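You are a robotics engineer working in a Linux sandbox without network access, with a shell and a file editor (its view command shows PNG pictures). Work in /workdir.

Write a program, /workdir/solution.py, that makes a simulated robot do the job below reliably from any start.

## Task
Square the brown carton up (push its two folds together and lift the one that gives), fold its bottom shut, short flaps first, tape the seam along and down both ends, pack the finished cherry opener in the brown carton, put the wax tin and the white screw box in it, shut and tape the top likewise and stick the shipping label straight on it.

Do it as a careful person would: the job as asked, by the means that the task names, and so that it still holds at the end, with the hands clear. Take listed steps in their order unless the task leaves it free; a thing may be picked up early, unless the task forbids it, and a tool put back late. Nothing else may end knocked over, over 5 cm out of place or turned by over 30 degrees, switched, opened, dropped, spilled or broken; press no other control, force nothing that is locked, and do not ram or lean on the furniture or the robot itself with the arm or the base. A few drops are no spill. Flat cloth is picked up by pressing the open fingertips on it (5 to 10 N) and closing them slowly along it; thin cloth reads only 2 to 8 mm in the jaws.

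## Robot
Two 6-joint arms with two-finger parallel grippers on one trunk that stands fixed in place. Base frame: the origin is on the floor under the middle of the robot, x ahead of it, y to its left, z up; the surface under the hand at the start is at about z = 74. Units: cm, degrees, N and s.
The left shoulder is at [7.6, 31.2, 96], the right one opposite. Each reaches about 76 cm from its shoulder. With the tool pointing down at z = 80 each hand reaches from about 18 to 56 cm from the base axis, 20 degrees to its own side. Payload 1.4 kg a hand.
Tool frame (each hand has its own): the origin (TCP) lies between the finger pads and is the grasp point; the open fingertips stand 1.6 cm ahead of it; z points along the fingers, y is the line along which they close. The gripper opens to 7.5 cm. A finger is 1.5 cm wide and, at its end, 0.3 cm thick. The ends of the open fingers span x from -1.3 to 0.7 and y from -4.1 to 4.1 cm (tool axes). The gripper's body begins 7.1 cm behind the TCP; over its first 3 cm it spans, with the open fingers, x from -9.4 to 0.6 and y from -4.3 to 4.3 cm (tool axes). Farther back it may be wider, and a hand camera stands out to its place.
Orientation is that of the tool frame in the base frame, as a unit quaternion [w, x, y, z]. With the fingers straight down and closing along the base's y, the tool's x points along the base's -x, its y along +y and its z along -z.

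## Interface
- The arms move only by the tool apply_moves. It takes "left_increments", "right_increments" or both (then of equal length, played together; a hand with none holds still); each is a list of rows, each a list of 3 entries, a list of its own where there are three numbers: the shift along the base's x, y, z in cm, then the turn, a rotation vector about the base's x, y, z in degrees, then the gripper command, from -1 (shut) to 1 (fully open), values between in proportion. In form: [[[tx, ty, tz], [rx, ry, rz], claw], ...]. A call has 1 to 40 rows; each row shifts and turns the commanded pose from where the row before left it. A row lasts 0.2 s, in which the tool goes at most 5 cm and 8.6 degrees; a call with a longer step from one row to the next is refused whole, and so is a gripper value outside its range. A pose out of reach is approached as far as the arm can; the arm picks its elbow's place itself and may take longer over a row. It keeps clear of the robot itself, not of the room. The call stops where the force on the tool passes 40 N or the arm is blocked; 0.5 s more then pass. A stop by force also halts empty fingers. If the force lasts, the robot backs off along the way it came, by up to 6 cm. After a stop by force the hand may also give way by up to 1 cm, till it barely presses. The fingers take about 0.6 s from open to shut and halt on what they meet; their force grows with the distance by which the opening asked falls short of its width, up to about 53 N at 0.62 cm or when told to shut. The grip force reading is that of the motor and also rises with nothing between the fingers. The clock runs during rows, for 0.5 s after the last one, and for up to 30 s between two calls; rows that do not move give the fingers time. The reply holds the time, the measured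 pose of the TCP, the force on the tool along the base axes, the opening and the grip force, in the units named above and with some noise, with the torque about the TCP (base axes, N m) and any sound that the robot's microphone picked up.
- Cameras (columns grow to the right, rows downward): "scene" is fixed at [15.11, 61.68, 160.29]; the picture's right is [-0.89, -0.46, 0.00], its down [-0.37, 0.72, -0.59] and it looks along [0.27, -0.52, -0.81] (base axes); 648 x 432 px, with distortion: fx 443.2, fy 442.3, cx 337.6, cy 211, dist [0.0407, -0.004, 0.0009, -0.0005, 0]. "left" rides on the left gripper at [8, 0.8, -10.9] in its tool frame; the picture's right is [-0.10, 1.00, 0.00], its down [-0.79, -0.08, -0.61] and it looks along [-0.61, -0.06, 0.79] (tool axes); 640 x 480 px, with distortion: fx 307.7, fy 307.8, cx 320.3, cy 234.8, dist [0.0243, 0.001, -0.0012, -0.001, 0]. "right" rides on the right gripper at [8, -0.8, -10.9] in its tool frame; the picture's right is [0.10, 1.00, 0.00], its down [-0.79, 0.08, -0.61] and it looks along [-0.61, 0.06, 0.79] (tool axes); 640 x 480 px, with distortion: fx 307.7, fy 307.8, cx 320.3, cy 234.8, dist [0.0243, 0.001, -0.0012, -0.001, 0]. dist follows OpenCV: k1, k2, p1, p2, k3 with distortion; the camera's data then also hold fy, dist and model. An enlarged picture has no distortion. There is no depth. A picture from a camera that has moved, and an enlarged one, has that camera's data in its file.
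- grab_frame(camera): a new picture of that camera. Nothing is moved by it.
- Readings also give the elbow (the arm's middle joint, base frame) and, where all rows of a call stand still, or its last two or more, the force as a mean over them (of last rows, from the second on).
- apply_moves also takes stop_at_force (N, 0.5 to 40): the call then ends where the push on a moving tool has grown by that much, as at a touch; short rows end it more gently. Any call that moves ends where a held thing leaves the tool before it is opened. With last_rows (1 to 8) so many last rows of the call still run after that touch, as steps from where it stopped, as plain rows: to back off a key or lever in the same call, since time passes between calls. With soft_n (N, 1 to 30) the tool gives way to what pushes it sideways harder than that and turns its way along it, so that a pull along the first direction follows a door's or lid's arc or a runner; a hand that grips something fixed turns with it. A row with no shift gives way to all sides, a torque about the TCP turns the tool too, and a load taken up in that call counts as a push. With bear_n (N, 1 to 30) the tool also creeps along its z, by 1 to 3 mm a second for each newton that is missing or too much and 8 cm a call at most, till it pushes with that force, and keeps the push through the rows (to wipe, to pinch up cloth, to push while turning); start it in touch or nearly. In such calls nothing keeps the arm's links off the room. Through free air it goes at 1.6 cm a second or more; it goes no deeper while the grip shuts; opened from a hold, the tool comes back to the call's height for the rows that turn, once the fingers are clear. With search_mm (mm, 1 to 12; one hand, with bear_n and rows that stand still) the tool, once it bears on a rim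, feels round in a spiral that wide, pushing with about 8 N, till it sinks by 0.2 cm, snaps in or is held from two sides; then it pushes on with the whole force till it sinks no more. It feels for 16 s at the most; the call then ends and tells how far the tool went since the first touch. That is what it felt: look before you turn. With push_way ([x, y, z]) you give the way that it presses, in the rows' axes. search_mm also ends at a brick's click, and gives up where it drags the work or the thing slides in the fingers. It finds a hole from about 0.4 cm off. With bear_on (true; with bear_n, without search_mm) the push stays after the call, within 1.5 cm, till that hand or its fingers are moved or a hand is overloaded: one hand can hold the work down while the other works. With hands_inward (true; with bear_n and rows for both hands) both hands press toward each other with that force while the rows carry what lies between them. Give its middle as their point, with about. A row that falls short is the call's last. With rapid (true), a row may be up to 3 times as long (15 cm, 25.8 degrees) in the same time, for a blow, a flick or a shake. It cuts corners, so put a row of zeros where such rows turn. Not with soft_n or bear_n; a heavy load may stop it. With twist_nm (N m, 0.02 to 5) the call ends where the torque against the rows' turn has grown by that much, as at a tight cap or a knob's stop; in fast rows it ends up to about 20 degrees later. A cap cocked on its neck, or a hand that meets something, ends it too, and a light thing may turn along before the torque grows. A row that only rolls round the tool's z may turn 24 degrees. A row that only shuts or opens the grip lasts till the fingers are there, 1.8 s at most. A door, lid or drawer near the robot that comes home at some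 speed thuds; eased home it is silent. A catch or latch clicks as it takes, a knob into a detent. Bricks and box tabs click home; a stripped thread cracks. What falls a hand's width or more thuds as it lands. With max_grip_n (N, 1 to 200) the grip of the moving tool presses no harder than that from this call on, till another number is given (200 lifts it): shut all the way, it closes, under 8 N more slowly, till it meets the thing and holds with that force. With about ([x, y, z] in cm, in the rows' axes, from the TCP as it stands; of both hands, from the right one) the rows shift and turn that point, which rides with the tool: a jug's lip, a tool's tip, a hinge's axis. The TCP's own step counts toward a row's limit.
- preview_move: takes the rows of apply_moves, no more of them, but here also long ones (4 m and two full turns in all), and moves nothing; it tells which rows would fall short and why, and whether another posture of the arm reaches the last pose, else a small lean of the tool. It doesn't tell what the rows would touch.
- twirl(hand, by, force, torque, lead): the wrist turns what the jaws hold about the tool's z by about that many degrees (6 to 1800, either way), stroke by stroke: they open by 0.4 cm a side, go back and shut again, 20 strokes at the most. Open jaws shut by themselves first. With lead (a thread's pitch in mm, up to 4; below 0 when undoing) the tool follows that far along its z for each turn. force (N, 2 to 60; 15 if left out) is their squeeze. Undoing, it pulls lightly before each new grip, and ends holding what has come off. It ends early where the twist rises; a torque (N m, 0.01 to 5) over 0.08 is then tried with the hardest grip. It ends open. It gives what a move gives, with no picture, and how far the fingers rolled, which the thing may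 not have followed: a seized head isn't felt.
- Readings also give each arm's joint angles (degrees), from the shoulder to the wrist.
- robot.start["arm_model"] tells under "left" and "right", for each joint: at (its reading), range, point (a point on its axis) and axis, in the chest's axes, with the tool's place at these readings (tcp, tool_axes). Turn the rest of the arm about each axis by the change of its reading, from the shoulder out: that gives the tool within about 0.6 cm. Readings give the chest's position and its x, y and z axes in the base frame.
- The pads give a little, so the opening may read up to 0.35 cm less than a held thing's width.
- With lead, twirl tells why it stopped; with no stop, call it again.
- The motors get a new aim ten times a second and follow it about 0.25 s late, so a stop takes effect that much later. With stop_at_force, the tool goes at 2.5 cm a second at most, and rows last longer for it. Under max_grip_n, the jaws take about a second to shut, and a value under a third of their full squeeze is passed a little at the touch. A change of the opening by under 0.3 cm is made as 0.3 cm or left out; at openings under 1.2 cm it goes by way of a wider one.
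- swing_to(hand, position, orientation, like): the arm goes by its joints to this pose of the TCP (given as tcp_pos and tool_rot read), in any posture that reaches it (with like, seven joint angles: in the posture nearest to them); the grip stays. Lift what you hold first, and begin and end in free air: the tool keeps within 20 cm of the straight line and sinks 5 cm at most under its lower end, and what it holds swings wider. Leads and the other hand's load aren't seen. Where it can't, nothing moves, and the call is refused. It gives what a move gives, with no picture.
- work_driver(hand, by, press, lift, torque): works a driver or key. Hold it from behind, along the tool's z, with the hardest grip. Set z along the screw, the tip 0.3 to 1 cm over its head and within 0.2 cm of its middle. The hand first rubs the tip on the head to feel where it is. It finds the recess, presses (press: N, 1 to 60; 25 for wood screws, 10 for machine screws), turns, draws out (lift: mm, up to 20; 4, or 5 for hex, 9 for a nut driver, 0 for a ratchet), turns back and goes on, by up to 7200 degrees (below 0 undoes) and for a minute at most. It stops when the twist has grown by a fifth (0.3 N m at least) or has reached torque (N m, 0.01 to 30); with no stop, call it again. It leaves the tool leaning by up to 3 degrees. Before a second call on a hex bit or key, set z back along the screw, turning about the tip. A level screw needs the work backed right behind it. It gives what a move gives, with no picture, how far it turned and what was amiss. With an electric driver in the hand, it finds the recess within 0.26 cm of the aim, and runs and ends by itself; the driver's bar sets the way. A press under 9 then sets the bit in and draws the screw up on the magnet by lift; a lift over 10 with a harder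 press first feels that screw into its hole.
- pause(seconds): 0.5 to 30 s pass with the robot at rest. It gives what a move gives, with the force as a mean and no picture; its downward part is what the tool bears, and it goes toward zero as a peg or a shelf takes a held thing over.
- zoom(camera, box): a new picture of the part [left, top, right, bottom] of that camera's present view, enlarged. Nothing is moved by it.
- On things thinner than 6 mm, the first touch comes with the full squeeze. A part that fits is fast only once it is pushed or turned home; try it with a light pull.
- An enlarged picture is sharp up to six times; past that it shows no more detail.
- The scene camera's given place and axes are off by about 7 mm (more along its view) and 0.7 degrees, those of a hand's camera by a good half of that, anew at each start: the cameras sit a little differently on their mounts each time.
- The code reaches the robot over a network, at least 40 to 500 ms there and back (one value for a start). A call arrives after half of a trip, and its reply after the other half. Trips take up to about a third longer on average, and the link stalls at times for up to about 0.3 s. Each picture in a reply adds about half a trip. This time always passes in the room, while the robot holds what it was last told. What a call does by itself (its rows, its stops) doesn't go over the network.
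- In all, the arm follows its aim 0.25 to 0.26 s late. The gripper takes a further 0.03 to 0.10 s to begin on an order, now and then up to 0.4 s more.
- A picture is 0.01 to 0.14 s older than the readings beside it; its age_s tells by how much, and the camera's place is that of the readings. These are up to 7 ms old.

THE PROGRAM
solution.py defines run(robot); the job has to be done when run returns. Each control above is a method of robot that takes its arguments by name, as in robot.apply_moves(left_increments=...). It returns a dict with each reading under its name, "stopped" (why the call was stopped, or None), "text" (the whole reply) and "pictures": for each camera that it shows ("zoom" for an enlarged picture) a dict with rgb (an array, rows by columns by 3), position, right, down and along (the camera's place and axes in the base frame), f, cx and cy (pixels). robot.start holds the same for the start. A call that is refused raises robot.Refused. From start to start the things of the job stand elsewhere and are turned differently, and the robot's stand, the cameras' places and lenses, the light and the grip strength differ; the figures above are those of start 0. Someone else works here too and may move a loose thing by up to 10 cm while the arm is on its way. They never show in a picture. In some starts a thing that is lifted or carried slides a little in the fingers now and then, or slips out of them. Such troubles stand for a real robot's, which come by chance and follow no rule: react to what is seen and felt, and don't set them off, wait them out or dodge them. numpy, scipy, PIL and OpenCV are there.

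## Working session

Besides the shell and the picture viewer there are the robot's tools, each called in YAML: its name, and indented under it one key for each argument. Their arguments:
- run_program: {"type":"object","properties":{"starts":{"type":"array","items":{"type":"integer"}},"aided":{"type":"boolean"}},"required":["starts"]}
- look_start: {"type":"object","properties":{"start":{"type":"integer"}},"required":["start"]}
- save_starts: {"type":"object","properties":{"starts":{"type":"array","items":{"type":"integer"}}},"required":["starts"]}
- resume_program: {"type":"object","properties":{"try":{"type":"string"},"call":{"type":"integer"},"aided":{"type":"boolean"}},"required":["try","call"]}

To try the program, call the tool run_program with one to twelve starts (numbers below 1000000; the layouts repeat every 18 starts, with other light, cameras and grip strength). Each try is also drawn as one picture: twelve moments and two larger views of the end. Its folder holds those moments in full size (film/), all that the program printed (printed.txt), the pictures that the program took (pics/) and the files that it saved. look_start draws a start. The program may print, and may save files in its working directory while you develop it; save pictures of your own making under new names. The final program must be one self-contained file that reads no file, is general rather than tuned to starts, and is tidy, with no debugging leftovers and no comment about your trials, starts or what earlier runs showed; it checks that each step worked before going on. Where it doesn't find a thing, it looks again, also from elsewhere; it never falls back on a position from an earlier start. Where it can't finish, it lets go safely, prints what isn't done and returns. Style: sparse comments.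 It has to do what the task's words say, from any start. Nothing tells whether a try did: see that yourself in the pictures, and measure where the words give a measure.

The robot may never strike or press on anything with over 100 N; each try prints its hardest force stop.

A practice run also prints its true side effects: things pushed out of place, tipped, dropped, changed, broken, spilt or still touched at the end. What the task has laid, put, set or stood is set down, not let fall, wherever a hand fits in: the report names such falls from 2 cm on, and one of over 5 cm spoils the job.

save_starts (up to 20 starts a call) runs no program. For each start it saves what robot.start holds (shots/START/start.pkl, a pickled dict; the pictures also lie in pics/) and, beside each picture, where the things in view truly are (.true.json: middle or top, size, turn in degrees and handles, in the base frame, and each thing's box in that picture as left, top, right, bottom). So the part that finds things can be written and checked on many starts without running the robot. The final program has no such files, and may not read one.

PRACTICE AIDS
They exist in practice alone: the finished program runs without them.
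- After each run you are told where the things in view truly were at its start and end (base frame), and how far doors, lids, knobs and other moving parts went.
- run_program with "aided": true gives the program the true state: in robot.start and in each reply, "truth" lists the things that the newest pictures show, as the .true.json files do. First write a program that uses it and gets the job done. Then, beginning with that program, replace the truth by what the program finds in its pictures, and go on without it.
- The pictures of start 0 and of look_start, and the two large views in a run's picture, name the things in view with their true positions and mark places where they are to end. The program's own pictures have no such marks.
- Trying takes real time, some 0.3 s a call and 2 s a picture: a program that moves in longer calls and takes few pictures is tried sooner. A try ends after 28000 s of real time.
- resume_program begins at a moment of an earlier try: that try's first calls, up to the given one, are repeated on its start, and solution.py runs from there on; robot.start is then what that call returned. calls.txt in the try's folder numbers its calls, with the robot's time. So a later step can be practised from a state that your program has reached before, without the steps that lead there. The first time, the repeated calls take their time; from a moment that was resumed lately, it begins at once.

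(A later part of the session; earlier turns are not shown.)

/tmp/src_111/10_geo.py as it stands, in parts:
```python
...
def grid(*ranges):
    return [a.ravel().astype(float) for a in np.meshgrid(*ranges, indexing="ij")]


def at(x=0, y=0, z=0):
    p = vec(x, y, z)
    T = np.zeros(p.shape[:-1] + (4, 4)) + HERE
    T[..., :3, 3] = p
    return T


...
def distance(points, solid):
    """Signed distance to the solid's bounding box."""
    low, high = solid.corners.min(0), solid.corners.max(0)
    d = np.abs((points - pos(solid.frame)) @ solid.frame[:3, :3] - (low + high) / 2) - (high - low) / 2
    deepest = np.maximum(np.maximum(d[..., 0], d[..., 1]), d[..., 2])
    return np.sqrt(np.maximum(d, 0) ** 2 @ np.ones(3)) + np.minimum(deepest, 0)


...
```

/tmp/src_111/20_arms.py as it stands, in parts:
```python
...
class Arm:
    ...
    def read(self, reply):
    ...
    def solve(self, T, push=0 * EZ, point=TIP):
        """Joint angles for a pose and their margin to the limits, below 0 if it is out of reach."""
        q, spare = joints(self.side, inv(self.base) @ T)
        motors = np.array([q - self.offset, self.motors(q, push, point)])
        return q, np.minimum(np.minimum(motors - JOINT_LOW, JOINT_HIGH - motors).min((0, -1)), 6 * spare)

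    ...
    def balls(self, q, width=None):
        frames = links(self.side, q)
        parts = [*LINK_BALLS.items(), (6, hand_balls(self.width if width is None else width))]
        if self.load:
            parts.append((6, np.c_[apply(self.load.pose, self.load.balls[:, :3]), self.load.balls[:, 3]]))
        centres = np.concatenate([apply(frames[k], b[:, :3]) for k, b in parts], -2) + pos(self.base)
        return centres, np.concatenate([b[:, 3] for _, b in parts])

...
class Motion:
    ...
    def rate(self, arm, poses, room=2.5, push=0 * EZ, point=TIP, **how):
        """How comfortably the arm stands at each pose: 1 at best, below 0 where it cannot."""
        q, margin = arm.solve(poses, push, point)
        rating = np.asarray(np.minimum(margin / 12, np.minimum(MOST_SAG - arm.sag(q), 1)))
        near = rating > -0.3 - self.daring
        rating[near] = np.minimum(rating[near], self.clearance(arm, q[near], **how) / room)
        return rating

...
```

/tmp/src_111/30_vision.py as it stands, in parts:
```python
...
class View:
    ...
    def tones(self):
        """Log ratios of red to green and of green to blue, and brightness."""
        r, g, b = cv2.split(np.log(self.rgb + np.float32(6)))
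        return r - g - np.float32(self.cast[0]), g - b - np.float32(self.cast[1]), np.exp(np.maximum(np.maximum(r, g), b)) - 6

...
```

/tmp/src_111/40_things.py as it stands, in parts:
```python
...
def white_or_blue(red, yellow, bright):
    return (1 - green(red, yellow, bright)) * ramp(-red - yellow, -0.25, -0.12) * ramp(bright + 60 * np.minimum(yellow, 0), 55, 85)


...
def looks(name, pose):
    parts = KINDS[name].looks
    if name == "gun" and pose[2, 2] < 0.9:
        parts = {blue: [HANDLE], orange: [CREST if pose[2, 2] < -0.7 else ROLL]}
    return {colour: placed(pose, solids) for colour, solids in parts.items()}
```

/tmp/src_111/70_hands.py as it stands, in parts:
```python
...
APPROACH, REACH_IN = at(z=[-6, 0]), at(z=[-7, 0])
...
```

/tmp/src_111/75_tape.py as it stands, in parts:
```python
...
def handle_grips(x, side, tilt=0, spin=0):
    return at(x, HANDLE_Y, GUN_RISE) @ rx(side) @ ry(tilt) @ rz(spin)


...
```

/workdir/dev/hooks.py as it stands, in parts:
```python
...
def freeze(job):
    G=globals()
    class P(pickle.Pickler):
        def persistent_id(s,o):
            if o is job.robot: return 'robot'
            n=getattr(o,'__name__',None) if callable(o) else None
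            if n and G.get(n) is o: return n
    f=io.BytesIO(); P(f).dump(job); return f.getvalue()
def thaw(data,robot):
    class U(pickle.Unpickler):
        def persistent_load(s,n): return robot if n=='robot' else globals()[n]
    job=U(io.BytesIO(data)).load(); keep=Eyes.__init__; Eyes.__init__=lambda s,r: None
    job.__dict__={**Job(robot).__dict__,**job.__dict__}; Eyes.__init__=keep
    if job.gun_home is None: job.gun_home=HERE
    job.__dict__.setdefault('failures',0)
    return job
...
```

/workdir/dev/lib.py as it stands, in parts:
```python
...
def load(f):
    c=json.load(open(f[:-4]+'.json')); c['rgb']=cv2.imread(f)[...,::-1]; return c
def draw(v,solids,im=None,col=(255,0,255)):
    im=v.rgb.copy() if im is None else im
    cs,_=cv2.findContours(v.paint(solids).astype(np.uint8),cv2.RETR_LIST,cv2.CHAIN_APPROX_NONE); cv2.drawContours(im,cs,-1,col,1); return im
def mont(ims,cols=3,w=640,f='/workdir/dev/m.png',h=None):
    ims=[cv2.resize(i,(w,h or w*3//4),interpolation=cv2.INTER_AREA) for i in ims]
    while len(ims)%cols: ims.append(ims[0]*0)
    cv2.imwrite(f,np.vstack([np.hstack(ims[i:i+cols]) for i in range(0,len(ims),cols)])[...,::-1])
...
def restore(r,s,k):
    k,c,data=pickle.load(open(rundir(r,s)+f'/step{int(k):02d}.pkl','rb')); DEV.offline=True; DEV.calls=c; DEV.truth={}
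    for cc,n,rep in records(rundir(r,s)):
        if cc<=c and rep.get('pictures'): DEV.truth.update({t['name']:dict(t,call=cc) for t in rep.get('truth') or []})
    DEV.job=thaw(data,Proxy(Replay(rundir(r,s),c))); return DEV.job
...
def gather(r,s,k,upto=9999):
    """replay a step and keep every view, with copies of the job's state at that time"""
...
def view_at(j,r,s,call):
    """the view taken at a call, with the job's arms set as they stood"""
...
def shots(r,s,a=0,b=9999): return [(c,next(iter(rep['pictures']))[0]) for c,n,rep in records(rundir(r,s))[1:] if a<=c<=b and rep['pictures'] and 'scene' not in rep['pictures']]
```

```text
start 260: the program ran to its end; ended at 1685 s after 733 calls; force stops 0; side effects: none; picture: runs/112_start260/film.png
truly, at the start (base frame, cm): brown carton middle [31.0, 2.0, 74.2], turned -86.0 degrees; finished cherry opener middle [29.5, 33.7, 76.0], turned 179.0 degrees; brown carton inside top [25.6, 1.6, 82.6], turned -86.0 degrees; wax tin middle [57.7, 39.3, 75.1], turned -120.0 degrees; white screw box middle [52.1, 27.1, 75.0], turned 43.0 degrees; shipping label middle [61.6, -34.7, 81.5], turned -93.0 degrees; wax rag middle [43.5, 64.3, 90.1], its own corners [[32.7, 74.8, 90.1], [32.8, 54.1, 90.1], [53.7, 54.1, 90.1], [53.6, 74.9, 90.1]], 100% lying open; brown carton front bottom flap middle [20.8, 1.2, 74.2], turned to 0.0 degrees (shut 90.0, open 0.0); brown carton back wall middle [32.3, -14.4, 75.1], turned to 178.0 degrees (shut 90.0, open 0.0); brown carton back bottom flap middle [22.1, -15.2, 75.1], turned to 0.0 degrees (shut 90.0, open 0.0); brown carton left wall middle [30.5, 8.8, 74.9], turned to 2.0 degrees (shut 90.0, open 0.0); brown carton left bottom flap middle [20.7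, 8.0, 74.9], turned to 0.0 degrees (shut 90.0, open 0.0); brown carton front top flap middle [41.2, 2.8, 74.2], turned to 0.0 degrees (shut 90.0, open 0.0); brown carton back top flap middle [42.5, -13.6, 75.1], turned to 0.0 degrees (shut 90.0, open 0.0); brown carton left top flap middle [40.3, 9.5, 74.9], turned to 0.0 degrees (shut 90.0, open 0.0); leaflet middle [58.8, -2.3, 87.3], turned -85.0 degrees
truly, at the end (base frame, cm): brown carton middle [46.7, 6.1, 80.2], turned -86.0 degrees; shipping label middle [42.2, 5.7, 86.5], turned 4.0 degrees; brown carton left top flap middle [37.6, 16.4, 85.4], turned to 97.3 degrees (shut 90.0, open 0.0); brown carton left wall middle [37.3, 20.5, 80.2], turned to 88.9 degrees (shut 90.0, open 0.0); brown carton right top flap middle [38.9, -5.6, 85.5], turned to 95.6 degrees (shut 90.0, open 0.0); blue tape gun middle [32.5, -38.2, 76.9], turned 21.0 degrees; wax rag middle [43.5, 64.3, 90.1], its own corners [[32.7, 74.8, 90.1], [32.8, 54.1, 90.1], [53.7, 54.1, 90.1], [53.6, 74.9, 90.1]], 100% lying open; brown carton right wall middle [39.2, -9.8, 80.2], turned to 88.9 degrees (shut 90.0, open 0.0); brown carton back top flap middle [34.0, 4.9, 86.3], turned to 90.2 degrees (shut 90.0, open 0.0); brown carton front top flap middle [42.5, 5.8, 86.3], turned to 90.6 degrees (shut 90.0, open 0.0); glue bottle middle [66.8, 57.0, 98.7], turned -90.0 degrees
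truly, parts that move: brown carton front bottom flap turns from 90 (shut) to 0 (open) degrees: 0 at the start, 0 to 90.6 on the way, 90 at the end; brown carton back wall turns from 90 (shut) to 0 (open) degrees: 178 at the start, 46.6 to 178 on the way, 91.1 at the end; brown carton back bottom flap turns from 90 (shut) to 0 (open) degrees: 0 at the start, 0 to 90.6 on the way, 90 at the end; brown carton left wall turns from 90 (shut) to 0 (open) degrees: 2 at the start, 2 to 133.4 on the way, 88.9 at the end; brown carton left bottom flap turns from 90 (shut) to 0 (open) degrees: 0 at the start, 0 to 160.4 on the way, 89.7 at the end; brown carton front top flap turns from 90 (shut) to 0 (open) degrees: 0 at the start, -0.9 to 90.7 on the way, 90.6 at the end; brown carton back top flap turns from 90 (shut) to 0 (open) degrees: 0 at the start, -0.2 to 90.5 on the way, 90.2 at the end; brown carton left top flap turns from 90 (shut) to 0 (open) degrees: 0 at the start, 0 to 159 on the way, 97.3 at the end

start 262: the program ran to its end; ended at 1491 s after 748 calls; force stops 0; side effects: none; picture: runs/112_start262/film.png
truly, at the start (base frame, cm): brown carton middle [35.7, -8.3, 74.2], turned -96.0 degrees; finished cherry opener middle [31.1, 21.9, 76.0], turned -179.0 degrees; brown carton inside top [30.3, -7.8, 82.6], turned -96.0 degrees; wax tin middle [50.5, 25.0, 75.1], turned 150.0 degrees; white screw box middle [62.9, 28.1, 75.0], turned 23.0 degrees; shipping label middle [65.0, -45.5, 81.5], turned -81.0 degrees; wax rag middle [48.5, 54.3, 90.1], its own corners [[37.7, 64.8, 90.1], [37.8, 44.1, 90.1], [58.7, 44.1, 90.1], [58.6, 64.9, 90.1]], 100% lying open; brown carton front bottom flap middle [25.5, -7.3, 74.2],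 turned to 0.0 degrees (shut 90.0, open 0.0); brown carton left wall middle [36.3, -1.6, 74.9], turned to 2.0 degrees (shut 90.0, open 0.0); brown carton left bottom flap middle [26.5, -0.6, 74.9], turned to 0.0 degrees (shut 90.0, open 0.0); brown carton back wall middle [34.1, -24.7, 75.1], turned to 178.0 degrees (shut 90.0, open 0.0); brown carton back bottom flap middle [23.9, -23.7, 75.1], turned to 0.0 degrees (shut 90.0, open 0.0); brown carton front top flap middle [45.9, -9.3, 74.2], turned to 0.0 degrees (shut 90.0, open 0.0); brown carton left top flap middle [46.2, -2.6, 74.9], turned to 0.0 degrees (shut 90.0, open 0.0); brown carton back top flap middle [44.3, -25.7, 75.1], turned to 0.0 degrees (shut 90.0, open 0.0); painting pyramid middle [64.0, 68.3, 92.5], turned 75.0 degrees
truly, at the end (base frame, cm): brown carton middle [50.4, 1.5, 80.2], turned -87.0 degrees; shipping label middle [65.0, -45.5, 81.5], turned -81.0 degrees; wax rag middle [48.5, 54.3, 90.1], its own corners [[37.7, 64.8, 90.1], [37.8, 44.1, 90.1], [58.7, 44.1, 90.1], [58.6, 64.9, 90.1]], 100% lying open; brown carton left top flap middle [41.5, 12.0, 85.5], turned to 95.8 degrees (shut 90.0, open 0.0); brown carton right top flap middle [42.4, -10.0, 85.6], turned to 94.5 degrees (shut 90.0, open 0.0); brown carton left wall middle [41.3, 16.2, 80.2], turned to 89.4 degrees (shut 90.0, open 0.0); glue bottle middle [71.8, 47.0, 98.7], turned -90.0 degrees; blue tape gun middle [45.9, -46.2, 76.7], turned 133.0 degrees; brown carton back top flap middle [37.8, 0.8, 86.3], turned to 90.3 degrees (shut 90.0, open 0.0)
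truly, parts that move: brown carton front bottom flap turns from 90 (shut) to 0 (open) degrees: 0 at the start, 0 to 90.7 on the way, 90 at the end; brown carton left wall turns from 90 (shut) to 0 (open) degrees: 2 at the start, 2 to 135 on the way, 89.4 at the end; brown carton left bottom flap turns from 90 (shut) to 0 (open) degrees: 0 at the start, 0 to 161.4 on the way, 89.7 at the end; brown carton back wall turns from 90 (shut) to 0 (open) degrees: 178 at the start, 45 to 178 on the way, 90.6 at the end; brown carton back bottom flap turns from 90 (shut) to 0 (open) degrees: 0 at the start, 0 to 90.7 on the way, 90 at the end; brown carton front top flap turns from 90 (shut) to 0 (open) degrees: 0 at the start, -3.2 to 90.6 on the way, 90.6 at the end; brown carton left top flap turns from 90 (shut) to 0 (open) degrees: 0 at the start, -0.3 to 158.8 on the way, 95.8 at the end; brown carton back top flap turns from 90 (shut) to 0 (open) degrees: 0 at the start, -0.2 to 90.3 on the way, 90.3 at the end

start 265: the program ran to its end; ended at 1512 s after 711 calls; force stops 0; side effects: none; picture: runs/112_start265/film.png
truly, at the start (base frame, cm): brown carton middle [39.5, -2.8, 74.2], turned -90.0 degrees; finished cherry opener middle [39.0, 24.0, 76.0], turned 180.0 degrees; brown carton inside top [34.0, -2.8, 82.6], turned -90.0 degrees; wax tin middle [59.0, 30.3, 75.1], turned 144.0 degrees; white screw box middle [58.9, 0.7, 75.0], turned -70.0 degrees; shipping label middle [64.5, -44.0, 81.5], turned -90.0 degrees; brown carton back bottom flap middle [29.2, -19.2, 75.1], turned to 0.0 degrees (shut 90.0, open 0.0); brown carton front bottom flap middle [29.2, -2.8, 74.2], turned to 0.0 degrees (shut 90.0, open 0.0); brown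 carton back wall middle [39.5, -19.2, 75.1], turned to 178.0 degrees (shut 90.0, open 0.0); brown carton left wall middle [39.5, 4.0, 74.9], turned to 2.0 degrees (shut 90.0, open 0.0); brown carton left bottom flap middle [29.6, 4.0, 74.9], turned to 0.0 degrees (shut 90.0, open 0.0); brown carton left top flap middle [49.4, 4.0, 74.9], turned to 0.0 degrees (shut 90.0, open 0.0); brown carton back top flap middle [49.8, -19.2, 75.1], turned to 0.0 degrees (shut 90.0, open 0.0); brown carton front top flap middle [49.8, -2.8, 74.2], turned to 0.0 degrees (shut 90.0, open 0.0); wax rag middle [53.5, 54.3, 90.1], its own corners [[42.7, 64.8, 90.1], [42.8, 44.1, 90.1], [63.7, 44.1, 90.1], [63.6, 64.9, 90.1]], 100% lying open; blue tape gun middle [40.4, -47.6, 76.9], turned 10.0 degrees
truly, at the end (base frame, cm): brown carton middle [49.4, 0.8, 80.2], turned -85.0 degrees; shipping label middle [45.0, 0.4, 86.5], turned 4.0 degrees; brown carton right top flap middle [42.0, -10.8, 85.4], turned to 97.0 degrees (shut 90.0, open 0.0); wax rag middle [53.5, 54.3, 90.1], its own corners [[42.7, 64.8, 90.1], [42.8, 44.1, 90.1], [63.7, 44.1, 90.1], [63.6, 64.9, 90.1]], 100% lying open; brown carton right wall middle [42.3, -15.0, 80.2], turned to 90.6 degrees (shut 90.0, open 0.0); brown carton left top flap middle [39.9, 11.1, 85.5], turned to 95.6 degrees (shut 90.0, open 0.0); brown carton left wall middle [39.6, 15.3, 80.2], turned to 90.6 degrees (shut 90.0, open 0.0); brown carton back top flap middle [36.7, -0.1, 86.3], turned to 90.2 degrees (shut 90.0, open 0.0); brown carton front top flap middle [45.2, 0.4, 86.3], turned to 90.6 degrees (shut 90.0, open 0.0); blue tape gun middle [41.0, -46.7, 76.9], turned 9.0 degrees
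truly, parts that move: brown carton back bottom flap turns from 90 (shut) to 0 (open) degrees: 0 at the start, 0 to 90.6 on the way, 90 at the end; brown carton front bottom flap turns from 90 (shut) to 0 (open) degrees: 0 at the start, 0 to 90.7 on the way, 90 at the end; brown carton back wall turns from 90 (shut) to 0 (open) degrees: 178 at the start, 45 to 178 on the way, 89.4 at the end; brown carton left wall turns from 90 (shut) to 0 (open) degrees: 2 at the start, 2 to 135 on the way, 90.6 at the end; brown carton left bottom flap turns from 90 (shut) to 0 (open) degrees: 0 at the start, 0 to 159.5 on the way, 89.7 at the end; brown carton left top flap turns from 90 (shut) to 0 (open) degrees: 0 at the start, 0 to 158.9 on the way, 95.6 at the end; brown carton back top flap turns from 90 (shut) to 0 (open) degrees: 0 at the start, -0.3 to 90.6 on the way, 90.2 at the end; brown carton front top flap turns from 90 (shut) to 0 (open) degrees: 0 at the start, -1.8 to 90.7 on the way, 90.6 at the end

start 267: the program ran to its end; ended at 1705 s after 713 calls; force stops 0; side effects: none; picture: runs/112_start267/film.png
truly, at the start (base frame, cm): brown carton middle [42.2, 10.0, 74.2], turned -89.0 degrees; finished cherry opener middle [44.9, 41.8, 76.0], turned 179.0 degrees; brown carton inside top [36.7, 9.9, 82.6], turned -89.0 degrees; wax tin middle [69.3, 33.3, 75.1], turned 88.0 degrees; white screw box middle [73.8, 41.4, 75.0], turned -51.0 degrees; shipping label middle [69.2, -32.8, 81.5], turned -74.0 degrees; brown carton back bottom flap middle [32.2, -6.6, 75.1], turned to 0.0 degrees (shut 90.0, open 0.0); brown carton back wall middle [42.4, -6.5, 75.1], turned to 178.0 degrees (shut 90.0, open 0.0); brown carton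 front bottom flap middle [31.9, 9.8, 74.2], turned to 0.0 degrees (shut 90.0, open 0.0); brown carton left bottom flap middle [32.3, 16.6, 74.9], turned to 0.0 degrees (shut 90.0, open 0.0); brown carton back top flap middle [52.7, -6.4, 75.1], turned to 0.0 degrees (shut 90.0, open 0.0); wax rag middle [58.5, 69.3, 90.1], its own corners [[47.7, 79.8, 90.1], [47.8, 59.1, 90.1], [68.7, 59.1, 90.1], [68.6, 79.9, 90.1]], 100% lying open; brown carton left wall middle [42.1, 16.7, 74.9], turned to 2.0 degrees (shut 90.0, open 0.0); brown carton front top flap middle [52.5, 10.1, 74.2], turned to 0.0 degrees (shut 90.0, open 0.0); brown carton left top flap middle [52.0, 16.9, 74.9], turned to 0.0 degrees (shut 90.0, open 0.0); blue tape gun middle [45.4, -32.6, 76.9], turned 10.0 degrees
truly, at the end (base frame, cm): brown carton middle [50.4, 3.6, 80.2], turned -92.0 degrees; shipping label middle [46.3, 3.5, 86.5], turned -4.0 degrees; brown carton left top flap middle [42.5, 14.7, 85.3], turned to 97.9 degrees (shut 90.0, open 0.0); brown carton right top flap middle [41.5, -7.3, 85.5], turned to 95.3 degrees (shut 90.0, open 0.0); brown carton left wall middle [42.6, 18.9, 80.2], turned to 88.6 degrees (shut 90.0, open 0.0); blue tape gun middle [45.6, -32.8, 76.9], turned 10.0 degrees; brown carton back top flap middle [37.8, 3.7, 86.3], turned to 90.2 degrees (shut 90.0, open 0.0); brown carton front top flap middle [46.2, 3.7, 86.3], turned to 90.5 degrees (shut 90.0, open 0.0)
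truly, parts that move: brown carton back bottom flap turns from 90 (shut) to 0 (open) degrees: 0 at the start, 0 to 90.5 on the way, 90 at the end; brown carton back wall turns from 90 (shut) to 0 (open) degrees: 178 at the start, 45 to 178 on the way, 91.4 at the end; brown carton front bottom flap turns from 90 (shut) to 0 (open) degrees: 0 at the start, 0 to 90.7 on the way, 90 at the end; brown carton left bottom flap turns from 90 (shut) to 0 (open) degrees: 0 at the start, 0 to 161.6 on the way, 89.7 at the end; brown carton back top flap turns from 90 (shut) to 0 (open) degrees: 0 at the start, 0 to 90.5 on the way, 90.2 at the end; brown carton left wall turns from 90 (shut) to 0 (open) degrees: 2 at the start, 2 to 135 on the way, 88.6 at the end; brown carton front top flap turns from 90 (shut) to 0 (open) degrees: 0 at the start, -2.5 to 90.6 on the way, 90.5 at the end; brown carton left top flap turns from 90 (shut) to 0 (open) degrees: 0 at the start, 0 to 162.2 on the way, 97.9 at the end

start 268: the program ran to its end; ended at 1508 s after 724 calls; force stops 0; side effects: none; picture: runs/112_start268/film.png
truly, at the start (base frame, cm): brown carton middle [42.1, 4.2, 74.2], turned -76.0 degrees; finished cherry opener middle [37.1, 37.5, 76.0], turned -179.0 degrees; brown carton inside top [36.8, 2.9, 82.6], turned -76.0 degrees; wax tin middle [67.7, 38.3, 75.1], turned -147.0 degrees; white screw box middle [57.1, 31.0, 75.0], turned 116.0 degrees; shipping label middle [72.0, -35.8, 81.5], turned -66.0 degrees; brown carton front bottom flap middle [32.1, 1.7, 74.2], turned to 0.0 degrees (shut 90.0, open 0.0); brown carton back bottom flap middle [36.0, -14.3, 75.1], turned to 0.0 degrees (shut 90.0, open 0.0); brown carton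 left bottom flap middle [30.9, 8.4, 74.9], turned to 0.0 degrees (shut 90.0, open 0.0); brown carton left wall middle [40.5, 10.8, 74.9], turned to 2.0 degrees (shut 90.0, open 0.0); brown carton back wall middle [46.0, -11.8, 75.1], turned to 178.0 degrees (shut 90.0, open 0.0); brown carton left top flap middle [50.1, 13.1, 74.9], turned to 0.0 degrees (shut 90.0, open 0.0); brown carton front top flap middle [52.0, 6.6, 74.2], turned to 0.0 degrees (shut 90.0, open 0.0); brown carton back top flap middle [56.0, -9.4, 75.1], turned to 0.0 degrees (shut 90.0, open 0.0); blue tape gun middle [40.4, -37.6, 76.9], turned 10.0 degrees
truly, at the end (base frame, cm): brown carton middle [50.9, 5.0, 80.2], turned -89.0 degrees; shipping label middle [47.0, 4.8, 86.5], turned -1.0 degrees; brown carton left top flap middle [42.3, 15.7, 85.5], turned to 95.2 degrees (shut 90.0, open 0.0); brown carton right top flap middle [42.7, -6.3, 85.3], turned to 98.8 degrees (shut 90.0, open 0.0); blue tape gun middle [39.9, -38.0, 76.9], turned 10.0 degrees; brown carton left wall middle [42.1, 19.9, 80.2], turned to 89.5 degrees (shut 90.0, open 0.0); brown carton back top flap middle [38.2, 4.6, 86.3], turned to 90.2 degrees (shut 90.0, open 0.0); wax rag middle [53.5, 64.3, 90.1], its own corners [[42.7, 74.8, 90.1], [42.8, 54.1, 90.1], [63.7, 54.1, 90.1], [63.6, 74.9, 90.1]], 100% lying open
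truly, parts that move: brown carton front bottom flap turns from 90 (shut) to 0 (open) degrees: 0 at the start, 0 to 90.7 on the way, 90 at the end; brown carton back bottom flap turns from 90 (shut) to 0 (open) degrees: 0 at the start, 0 to 90.7 on the way, 90 at the end; brown carton left bottom flap turns from 90 (shut) to 0 (open) degrees: 0 at the start, 0 to 160.3 on the way, 89.7 at the end; brown carton left wall turns from 90 (shut) to 0 (open) degrees: 2 at the start, 2 to 134.9 on the way, 89.5 at the end; brown carton back wall turns from 90 (shut) to 0 (open) degrees: 178 at the start, 45.1 to 178 on the way, 90.5 at the end; brown carton left top flap turns from 90 (shut) to 0 (open) degrees: 0 at the start, 0 to 154.9 on the way, 95.2 at the end; brown carton front top flap turns from 90 (shut) to 0 (open) degrees: 0 at the start, -2.8 to 90.7 on the way, 90.5 at the end; brown carton back top flap turns from 90 (shut) to 0 (open) degrees: 0 at the start, -0.1 to 90.6 on the way, 90.2 at the end
```

```bash
cd /workdir; mv /tmp/src_111 /tmp/src_112; dev/dg 112 | cut -c1-150
```

```text
--- 112_start252
4 #174 see k1 [38. -2.6 -10.9] 91 51 95 53 94 d [-0.2 0.5 -10.6] m0.96/1
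10 #496 !! the left hand meets something settle<carry<slide_carton<centre_carton<fold_short_flaps
13 #731 sight [-0.4 0.1 0.2] 0.25 m0.85
13 #734 sight [-0.1 -0. -0. ] -0.15 m0.85
13 #766 label True m0.86
14 == end #766 t1713 cpu60
--- 112_start253
13 #718 sight [-0.3 0.1 0. ] 0.41 m1.00
13 #720 sight [0. 0. 0.] 0.0 m1.00
13 #752 label True m1.01
14 == end #752 t1638 cpu71
--- 112_start254
4 #172 see k1 [37.3 -0.1 -10.4] 91 52 94 53 97 d [-0.8 0.2 -9.3] m0.92/1
12 #598 load l [-0.5 -0.2 -1.1] [0.1 -2.6 -0.4] m0.54
13 #709 sight [-0.1 0. 0.1] 0.16 m1.00
13 #713 sight [0. -0. 0.] -0.07 m0.97
13 #747 label True m0.85
14 == end #747 t1572 cpu62
--- 112_start255
5 #227 strip left RRR.....RRRRR
12 #562 load l [-0.3 -0.4 -1.4] [0.3 0.5 0.9] m0.53
13 #670 sight [-0.2 -0.2 -0.4] -0.64 m0.84
13 #673 sight [0.2 0.2 -0.2] -0.09 m0.76
13 #706 label True m1.00
14 == end #706 t1527 cpu64
--- 112_start257
5 #205 load l [-0.3 -0.4 -1.5] [0.4 -0.7 -1. ] m0.52
9 #428 stopped in row 3 (left hand): the held thing left the tool; the comman send<travel<put<take_up
9 #428 !! travel<put<take_up<pack
13 #696 sight [-0. 0. 0.] -0.0 m0.58
13 #699 sight [-0. 0. 0.] -0.0 m0.58
13 #731 label True m0.81
14 == end #731 t1576 cpu58
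--- 112_start258
4 #160 see k1 [37.4 0.1 -10.9] 91 53 97 53 95 d [-0.5 0.5 -10. ] m0.96/1
5 #204 load l [-0.7 -0.4 -0.7] [-0.6 0.4 -0.4] m0.53
13 #682 sight [-0.2 0. -0.2] -0.16 m0.88
13 #685 sight [-0. -0. -0.1] -0.09 m0.83
13 #715 label True m1.00
14 == end #715 t1597 cpu56
droops #248r #251r #254r #257r #260r #263r #593r #607r #611r #614r #618r #621r #624r #627r
--- 112_start259
8 #392 stopped in row 6 (left hand): the held thing left the tool; the comman thud send<travel<lower_in<pack
8 #392 !! travel<lower_in<pack
8 #403 locate tin False
9 #461 stopped in row 6 (right hand): the held thing left the tool; the comma send<move<pick<<lambda>
9 #461 !! move<pick<take_up<pack
13 #692 sight [-0.5 -0. -0.2] -0.18 m0.97
13 #695 sight [-0.1 0.2 -0. ] -0.0 m0.85
13 #727 label True m0.97
14 == end #727 t1790 cpu63
droops #619r
--- 112_start260
13 #693 sight [0.1 -0.2 -0.2] -0.2 m0.99
13 #696 sight [-0. 0.1 -0.1] -0.07 m0.94
13 #729 label True m0.86
14 == end #729 t1676 cpu59
--- 112_start262
5 #292 tape _TTTTTTTT TTTTTTTTT
5 #292 !! the seam is not taped all along tape_seam
9 #436 locate box False
11 #505 see k-1 [41.7 -1.2 13.8] 89 -3 99 3 95 d [4.6 -1.4 14.3] m0.90/1
12 #605 load l [-0.4 0.2 -0.5] [0.5 -1.1 -0.8] m0.51
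12 #649 stopped in row 5 (right hand): the held thing left the tool; the comma thud send<move<lay_strip<<lambda>
12 #649 !! move<lay_strip<tape_seam
12 #657 locate gun False
12 #659 locate gun False
12 #661 locate gun False
12 #671 tape TTTTTTTTT TTT____TT
12 #673 locate gun False
12 #675 !! the right hand has no room to work choose<pick<lift_gun<bring_gun<tape_seam
12 #686 tape TTTTTTTTT _______TT
12 #686 !! the right hand has no room to work choose<pick<lift_gun<bring_gun<tape_seam
12 #697 tape TTTTTTTTT _______TT
12 #697 !! the right hand has no room to work choose<pick<lift_gun<bring_gun<tape_seam
12 #708 tape TTTTTTTTT _______TT
12 #708 !! the right hand has no room to work choose<pick<lift_gun<bring_gun<tape_seam
12 #719 tape TTTTTTTTT _______TT
12 #719 !! the right hand has no room to work choose<pick<lift_gun<bring_gun<tape_seam
12 #730 tape TTTTTTTTT _______TT
12 #730 !! the right hand has no room to work choose<pick<lift_gun<bring_gun<tape_seam
12 #741 tape TTTTTTTTT _______TT
12 #741 !! the right hand has no room to work choose<pick<lift_gun<bring_gun<tape_seam
--- 112_start265
4 #166 see k1 [36.9 -2. -11.8] 91 52 95 53 95 d [-0.7 0.5 -9.8] m0.93/1
12 #560 load l [-0.5 -0.3 -0.7] [-0.3 -1.2 0.1] m0.47
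13 #673 sight [0. -0.1 -0.2] 0.17 m0.99
13 #675 sight [0.1 0.2 -0.1] 0.19 m0.88
13 #707 label True m1.04
14 == end #707 t1505 cpu61
--- 112_start267
5 #228 strip left .....RRRRRRRR
13 #674 sight [-0.3 0.1 -0.1] 0.27 m0.99
13 #677 sight [-0. 0. 0.] 0.0 m0.99
13 #709 label True m1.04
14 == end #709 t1697 cpu57
--- 112_start268
4 #161 see k1 [37. -0.1 -11.9] 91 53 96 53 98 d [-0.9 0.4 -10.8] m0.94/1
13 #682 sight [-0.1 0.3 -0.2] 0.24 m0.97
13 #686 sight [-0.2 -0. -0.1] 0.04 m0.91
13 #720 label True m0.97
14 == end #720 t1500 cpu58
```

```bash
cd /workdir; sed -n '/== 9/,/== 10/p' runs/112_start259/printed.txt | cut -c1-200
```

```text
== 9 put the screw box in #436 t1085 cpu43
#438 locate box 53 -6 113
#442 see k-1 [37.8 0.1 -1.1] 89 2 1 2 0 d [0.3 -0.1 -0.4] m1.01/1
#451 see k-1 [33.8 2.2 -0.2] 89 1 1 2 0 d [0.5 0. -0.2] m0.96/1
#453 locate box 53 -6 113
#461 stopped in row 6 (right hand): the held thing left the tool; the comma send<move<pick<<lambda>
#461 !! stopped in row 6 (right hand): the held thing left the tool; the commanded pose is now the measured one move<pick<take_up<pack
#468 packed [0.5 -9.4 2.6] 0
== 10 fold the top's short flaps #468 t1161 cpu47
```

```bash
cd /workdir; sed -n '/== 8/,/== 9/p' runs/112_start259/printed.txt | cut -c1-160; cat > /tmp/a.py <<'E'
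exec(open('/workdir/dev/lib.py').read())
j=restore(112,259,9); ims=[]
print(shots(112,259,453,470),shots(112,262,649,676))
for c,n in shots(112,259,461,468):
    v=view_at(j,112,259,c); ims+= [v.rgb, (np.dstack([white_or_blue(*v.tones())*255]*2+[v.hidden*255])).astype(np.uint8)]
mont(ims,2,560)
E
dev/py /tmp/a.py
```

```text
== 8 put the tin in #377 t963 cpu39
#379 locate tin 61 25 0
#381 locate tin 61 25 0
#386 picked tin l t30 y-7 w4.84 -1 0 2 [-0. 0. -0.9]
#390 see k-1 [37.6 0.4 -0.7] 89 1 1 2 0 d [0.1 0.2 0.1] m0.99/1
#392 stopped in row 6 (left hand): the held thing left the tool; the comman thud send<travel<lower_in<pack
#392 !! stopped in row 6 (left hand): the held thing left the tool; the commanded pose is now the measured one travel<lower_in<pack
#403 locate tin False
#405 locate tin 67 33 0
#407 locate tin 66 33 0
#413 picked tin l t30 y0 w4.84 -1 0 2 [-0.6 0. -1.3]
#417 see k-1 [37.5 0.2 -0.7] 89 2 1 2 0 d [-0. -0.2 -0. ] m1.01/1
#436 packed [0.5 -9.5 2.6] 0
== 9 put the screw box in #436 t1085 cpu43
[(453, 'r'), (466, 'l'), (468, 'r'), (470, 'l')] [(655, 'r'), (657, 'r'), (659, 'r'), (661, 'r'), (663, 'r'), (665, 'l'), (667, 'r'), (669, 'l'), (671, 'r'), (673, 'r'), (675, 'r')]
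```

View /workdir/dev/m.png

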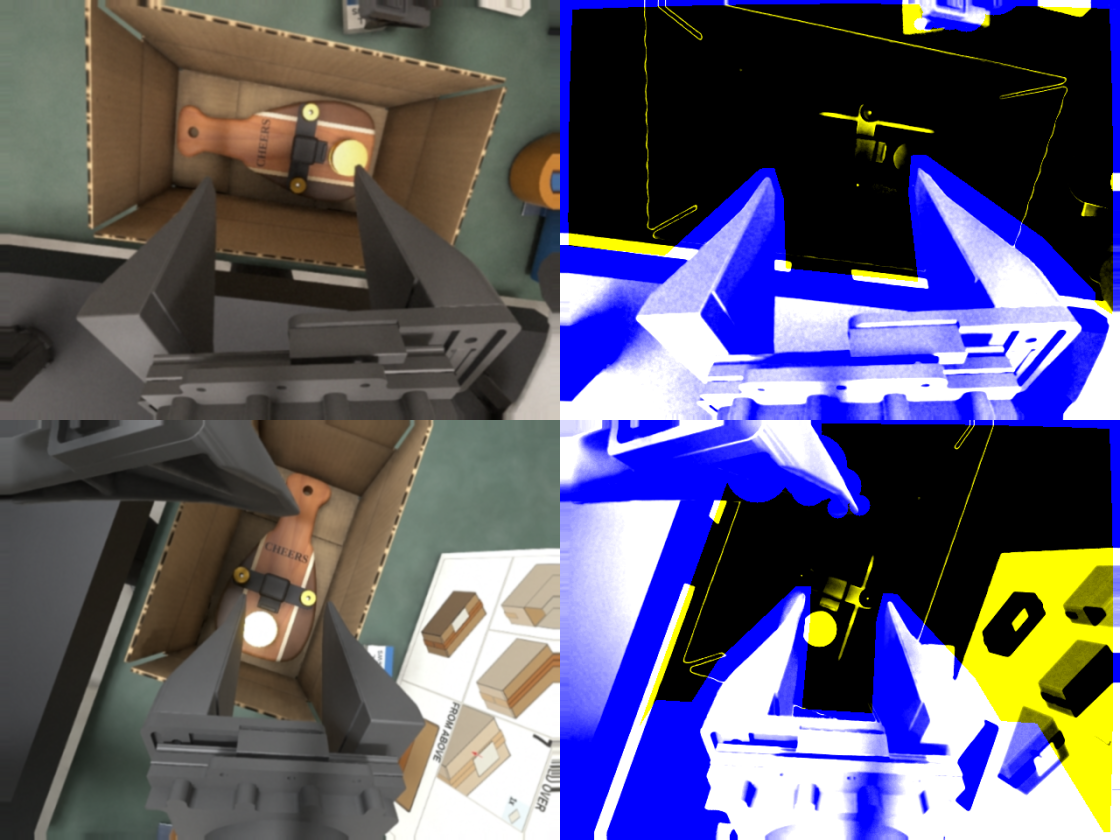

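```bash
cd /workdir; sed -n '/== 12/,$p' runs/112_start262/printed.txt | grep -v confirm | sed -n '8,26p' | cut -c1-130; cat > /tmp/a.py <<'E'
exec(open('/workdir/dev/lib.py').read())
j,V=gather(112,262,12,700); ims=[]
print(sorted(V))
for c in (655,657,663,667,673,675,679,681,686):
    if c in V:
        v=V[c]; ims.append(draw(v,sum(looks('gun',j.place['gun']).values(),[]))); cv2.putText(ims[-1],str(c),(5,25),0,1,(255,0,0),2)
print(j.place['gun'],j.place['table'][:2,3])
mont(ims,3,520)
pickle.dump(freeze(j),open('/tmp/j262.pkl','wb'))
E
dev/py /tmp/a.py
```

```text
#601 see k-1 [40.6 2. 3.7] 90 54 99 53 95 d [-0.2 -0.1 -0.8] m0.94/1
#605 load l [-0.4 0.2 -0.5] [0.5 -1.1 -0.8] m0.51
#617 rip, snap send<move<rips<<lambda>
#620 rip, rip send<move<rips<<lambda>
#626 snap send<move<lay_strip<<lambda>
#626 strip left RRRR.RRRRR
#629 load l [0.2 0.2 -0.7] [0.1 -1.9 1.1] m0.76
#641 see k-1 [40.9 2. 5.3] 90 92 90 90 90 d [0.3 0. 1.6] m0.78/1
#645 load r [-0. -0.2 -0.6] [-1. -3.4 0.6] m0.70
#649 stopped in row 5 (right hand): the held thing left the tool; the comma thud send<move<lay_strip<<lambda>
#649 strip right
#649 !! stopped in row 5 (right hand): the held thing left the tool; the commanded pose is now the measured one move<lay_strip<tap
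#657 locate gun False
#659 locate gun False
#661 locate gun False
#663 locate gun 32 -39 -42
#671 see k-1 [40.7 2.2 4.1] 89 92 90 89 90 d [-0.2 0.1 -1.2] m0.91/1
#671 tape TTTTTTTTT TTT____TT
#673 locate gun False
[564, 566, 568, 570, 573, 574, 577, 579, 581, 589, 599, 601, 603, 605, 629, 639, 641, 643, 645, 655, 657, 659, 661, 663, 665, 667, 669, 671, 673, 675, 680, 682, 684, 686, 691, 693, 695, 697, 702]
[[ -0.7   0.7  -0.1  32.2]
 [  0.7   0.7   0.1 -39.2]
 [  0.1   0.   -1.   81.6]
 [  0.    0.    0.    1. ]] [45.8 -9. ]
```

View /workdir/dev/m.png

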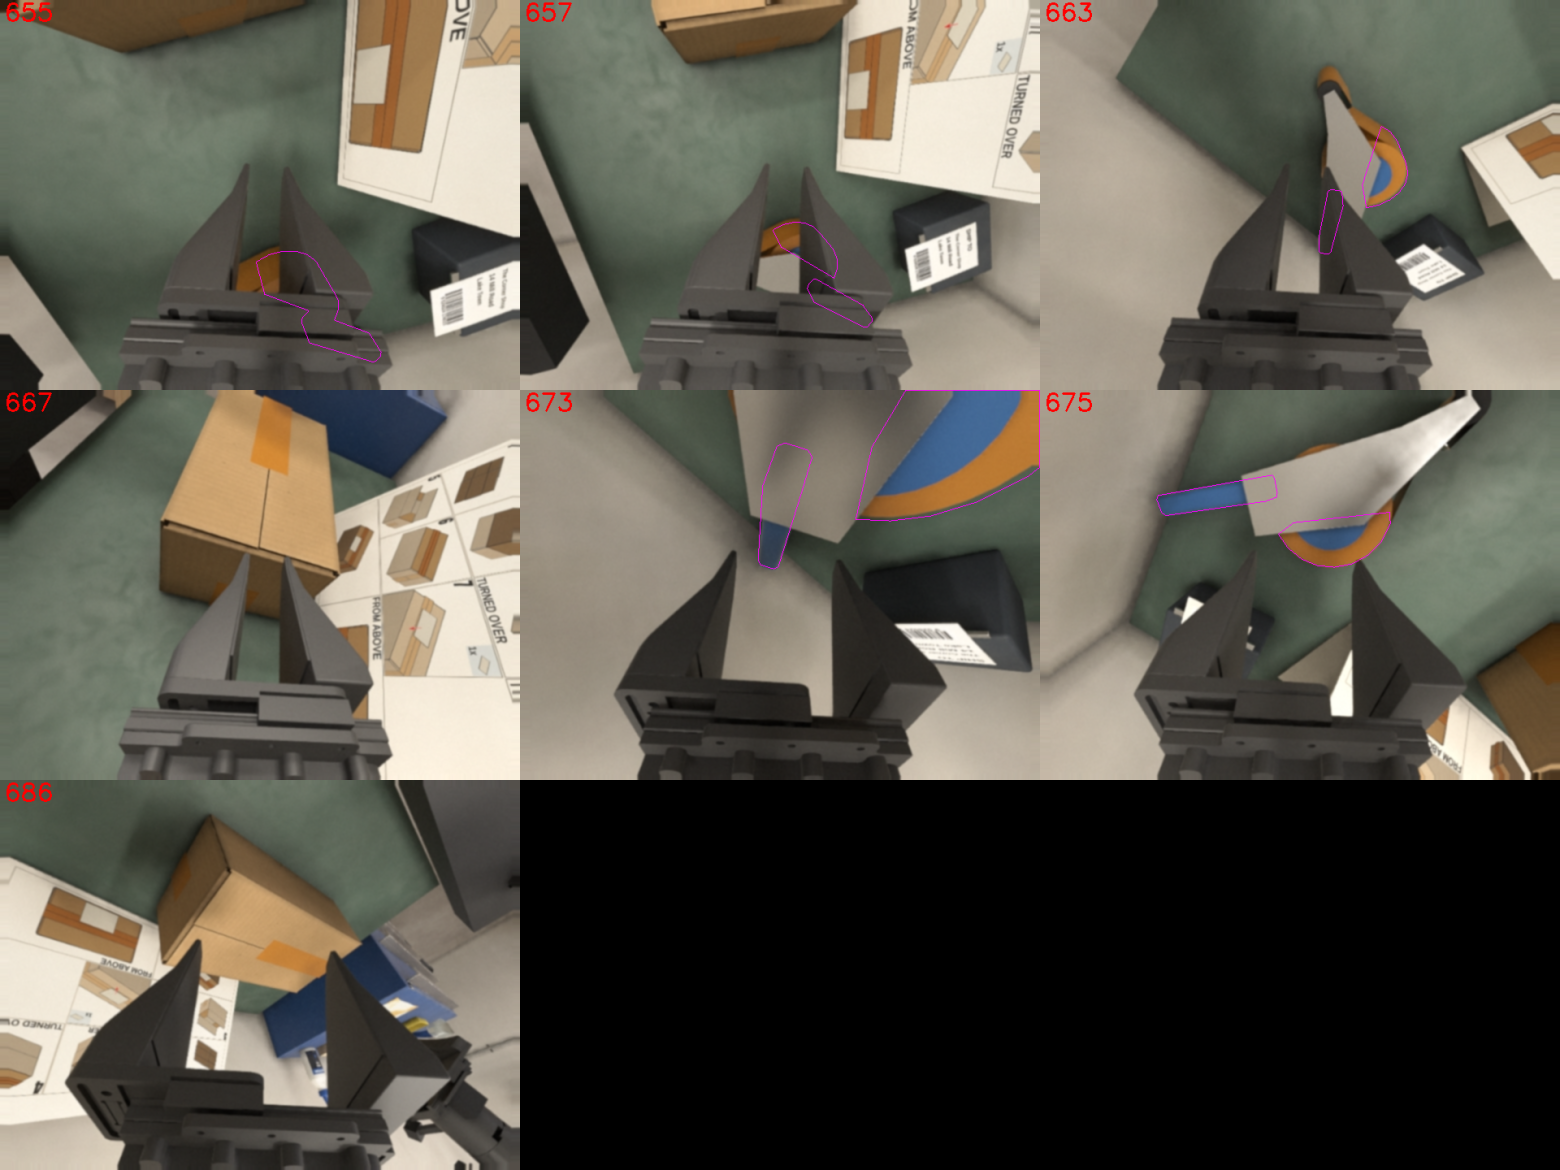

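```bash
cd /workdir; cat dev/t2.py; cat dev/why.py | head -20; cat > /tmp/a.py <<'E'
exec(open('/workdir/dev/lib.py').read())
j0=restore(112,262,12); j=thaw(pickle.load(open('/tmp/j262.pkl','rb')),j0.robot)
x, side, tilt, spin = grid((-21, -22.5, -24,-26), np.arange(0, 360, 6), np.arange(-70, 71, 10), (0, 180))
G=handle_grips(x,side,tilt,spin)@at(z=-.3); a=j.right
r=j.rate(a,(j.place['gun']@G)[:,None]@APPROACH,1.5,skip=('arms',),width=5.8,touch=('top','gun'))
for k in np.argsort(-r.min(1))[:8]: print(x[k],side[k],tilt[k],spin[k],r[k])
ok=(np.abs((side+45)%90-45)<13)
for k in np.argsort(-r.min(1)+9*~ok)[:6]:
    P=j.place['gun']@G[k]@APPROACH; q,m=a.solve(P); c,rad=a.balls(q,5.8)
    print(x[k],side[k],tilt[k],spin[k],r[k],'margin',m,{n:round(float(min((distance(c,s)-rad).min() for s in S)),1) for n,S in j.room.items() if n in('table','gun','feeder','leaflet','label')})
E
dev/py /tmp/a.py
```

```text
exec(open('/workdir/dev/mock.py').read())
def desc(a):
    g=inv(a.load.pose); return f'{a.name[0]}({g[0,3]:.0f} z{ints(g[:3,2]*9)} x{g[0,0]:.0f})'
@wrap(Job,'meeting')
def _(go,s,*a): r=go(); s.mm=max(getattr(s,'mm',-9),r[0]); return r
@wrap(Job,'hand_over')
def _(go,s,g,*a): s.mm=-9; go(); LOG.append(f'>{s.mm:.2f} {desc(s.other(g))}')
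@wrap(Job,'pick')
def _(go,s,a,*r): go(); LOG.append('pick '+desc(a))
def choose(s,arm,ways,cost=0,old=Motion.choose,**how):
    k=old(s,arm,ways,cost,**how)
    if s.best(arm,ways,cost,**how)[0]<-.2: raise Trouble('no room')
    return k
Motion.choose=choose
N=[0]
def f(j):
    N[0]+=1; R=np.random.RandomState(N[0]+100*KS[0])
    for a in j.arms: a.base=at(-.7); a.idle=True
    j.turns=R.choice([1,-1]); j.sealed=j.turns<0; j.state[3:]=90,53,95,53,95; j.note_carton(slice(3),j.best_spot(WORK_SPOT,j.turns))
    if j.sealed:
        for n in('opener','tin','box'): del j.room[n]
    j.gun_home=j.place['gun']; j.gun_in_use=True; del j.room['gun']
    while True:
        k=R.choice([0,0,2,4,4,6]); p=vec(R.uniform(25,50),R.uniform(-40,35),R.uniform(0,360)); P=on_table(p)@at(*-GUN_MIDDLE)@GUN_LAYS[k]; E=edge_points(placed(P,KINDS['gun'].bulk))
        if j.gap(E,())>.5 and j.footing(E).min()>-LYING-2: break
    j.note('gun',P); LOG.append(f'lay{k//2} {ints(p)}:')
    j.bring_gun(FOR_LEFT); j.bring_gun(ON_TABLE); LOG.append(j.gun_astray())
WARN=0;trial(f,KS)
def why(s,arm,P,skip=(),room=2.5,push=0*EZ,point=TIP,**how):
    P=P.reshape(-1,4,4); q,m=arm.solve(P,push,point); c={n:s.clearance(arm,q,skip=[x for x in list(s.room)+['arms'] if x!=n],**how)/room for n in ['self']+list(s.room)+['arms'] if n not in skip}; c['joint']=m/12
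    n=min(c,key=lambda n:c[n].min()); i=c[n].argmin(); return f'({n}@{i} {c[n].min():.2f}'+(f' q{np.minimum(q[i]-JOINT_LOW,JOINT_HIGH-q[i]).argmin()+1}' if n=='joint' else '')+')'
-21.0 30.0 -30.0 0.0 [1.  0.1]
-21.0 24.0 -30.0 0.0 [1.  0.1]
-21.0 42.0 -30.0 0.0 [ 0.8 -0.3]
-21.0 36.0 -30.0 0.0 [ 1.  -0.3]
-21.0 30.0 -20.0 0.0 [ 0.5 -0.4]
-22.5 30.0 -30.0 0.0 [ 1.  -0.4]
-24.0 36.0 -30.0 0.0 [ 0.6 -0.4]
-21.0 18.0 -30.0 0.0 [ 1.  -0.5]
-21.0 6.0 -40.0 0.0 [ 1.  -0.7] margin [69.2 70.4] {'table': -0.9, 'leaflet': 14.0, 'label': 5.3, 'feeder': 7.2, 'gun': -1.0}
-21.0 270.0 -20.0 180.0 [-0.7 -0.7] margin [-8.6 -8.6] {'table': -12.1, 'leaflet': 19.4, 'label': 10.0, 'feeder': 12.0, 'gun': -0.1}
-21.0 12.0 -40.0 0.0 [ 1.  -0.7] margin [63.6 65. ] {'table': -0.2, 'leaflet': 13.1, 'label': 4.3, 'feeder': 6.2, 'gun': -1.1}
-22.5 12.0 -40.0 0.0 [ 1.  -0.8] margin [64.  65.4] {'table': -1.2, 'leaflet': 13.5, 'label': 3.5, 'feeder': 5.4, 'gun': -1.1}
-26.0 354.0 -10.0 0.0 [-0.9 -0.7] margin [-10.4  -8.8] {'table': -9.3, 'leaflet': 20.1, 'label': 4.9, 'feeder': 5.6, 'gun': 0.8}
-21.0 12.0 -30.0 0.0 [ 0.6 -1. ] margin [51.7 53.1] {'table': -1.5, 'leaflet': 13.6, 'label': 3.2, 'feeder': 5.1, 'gun': 0.9}
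```

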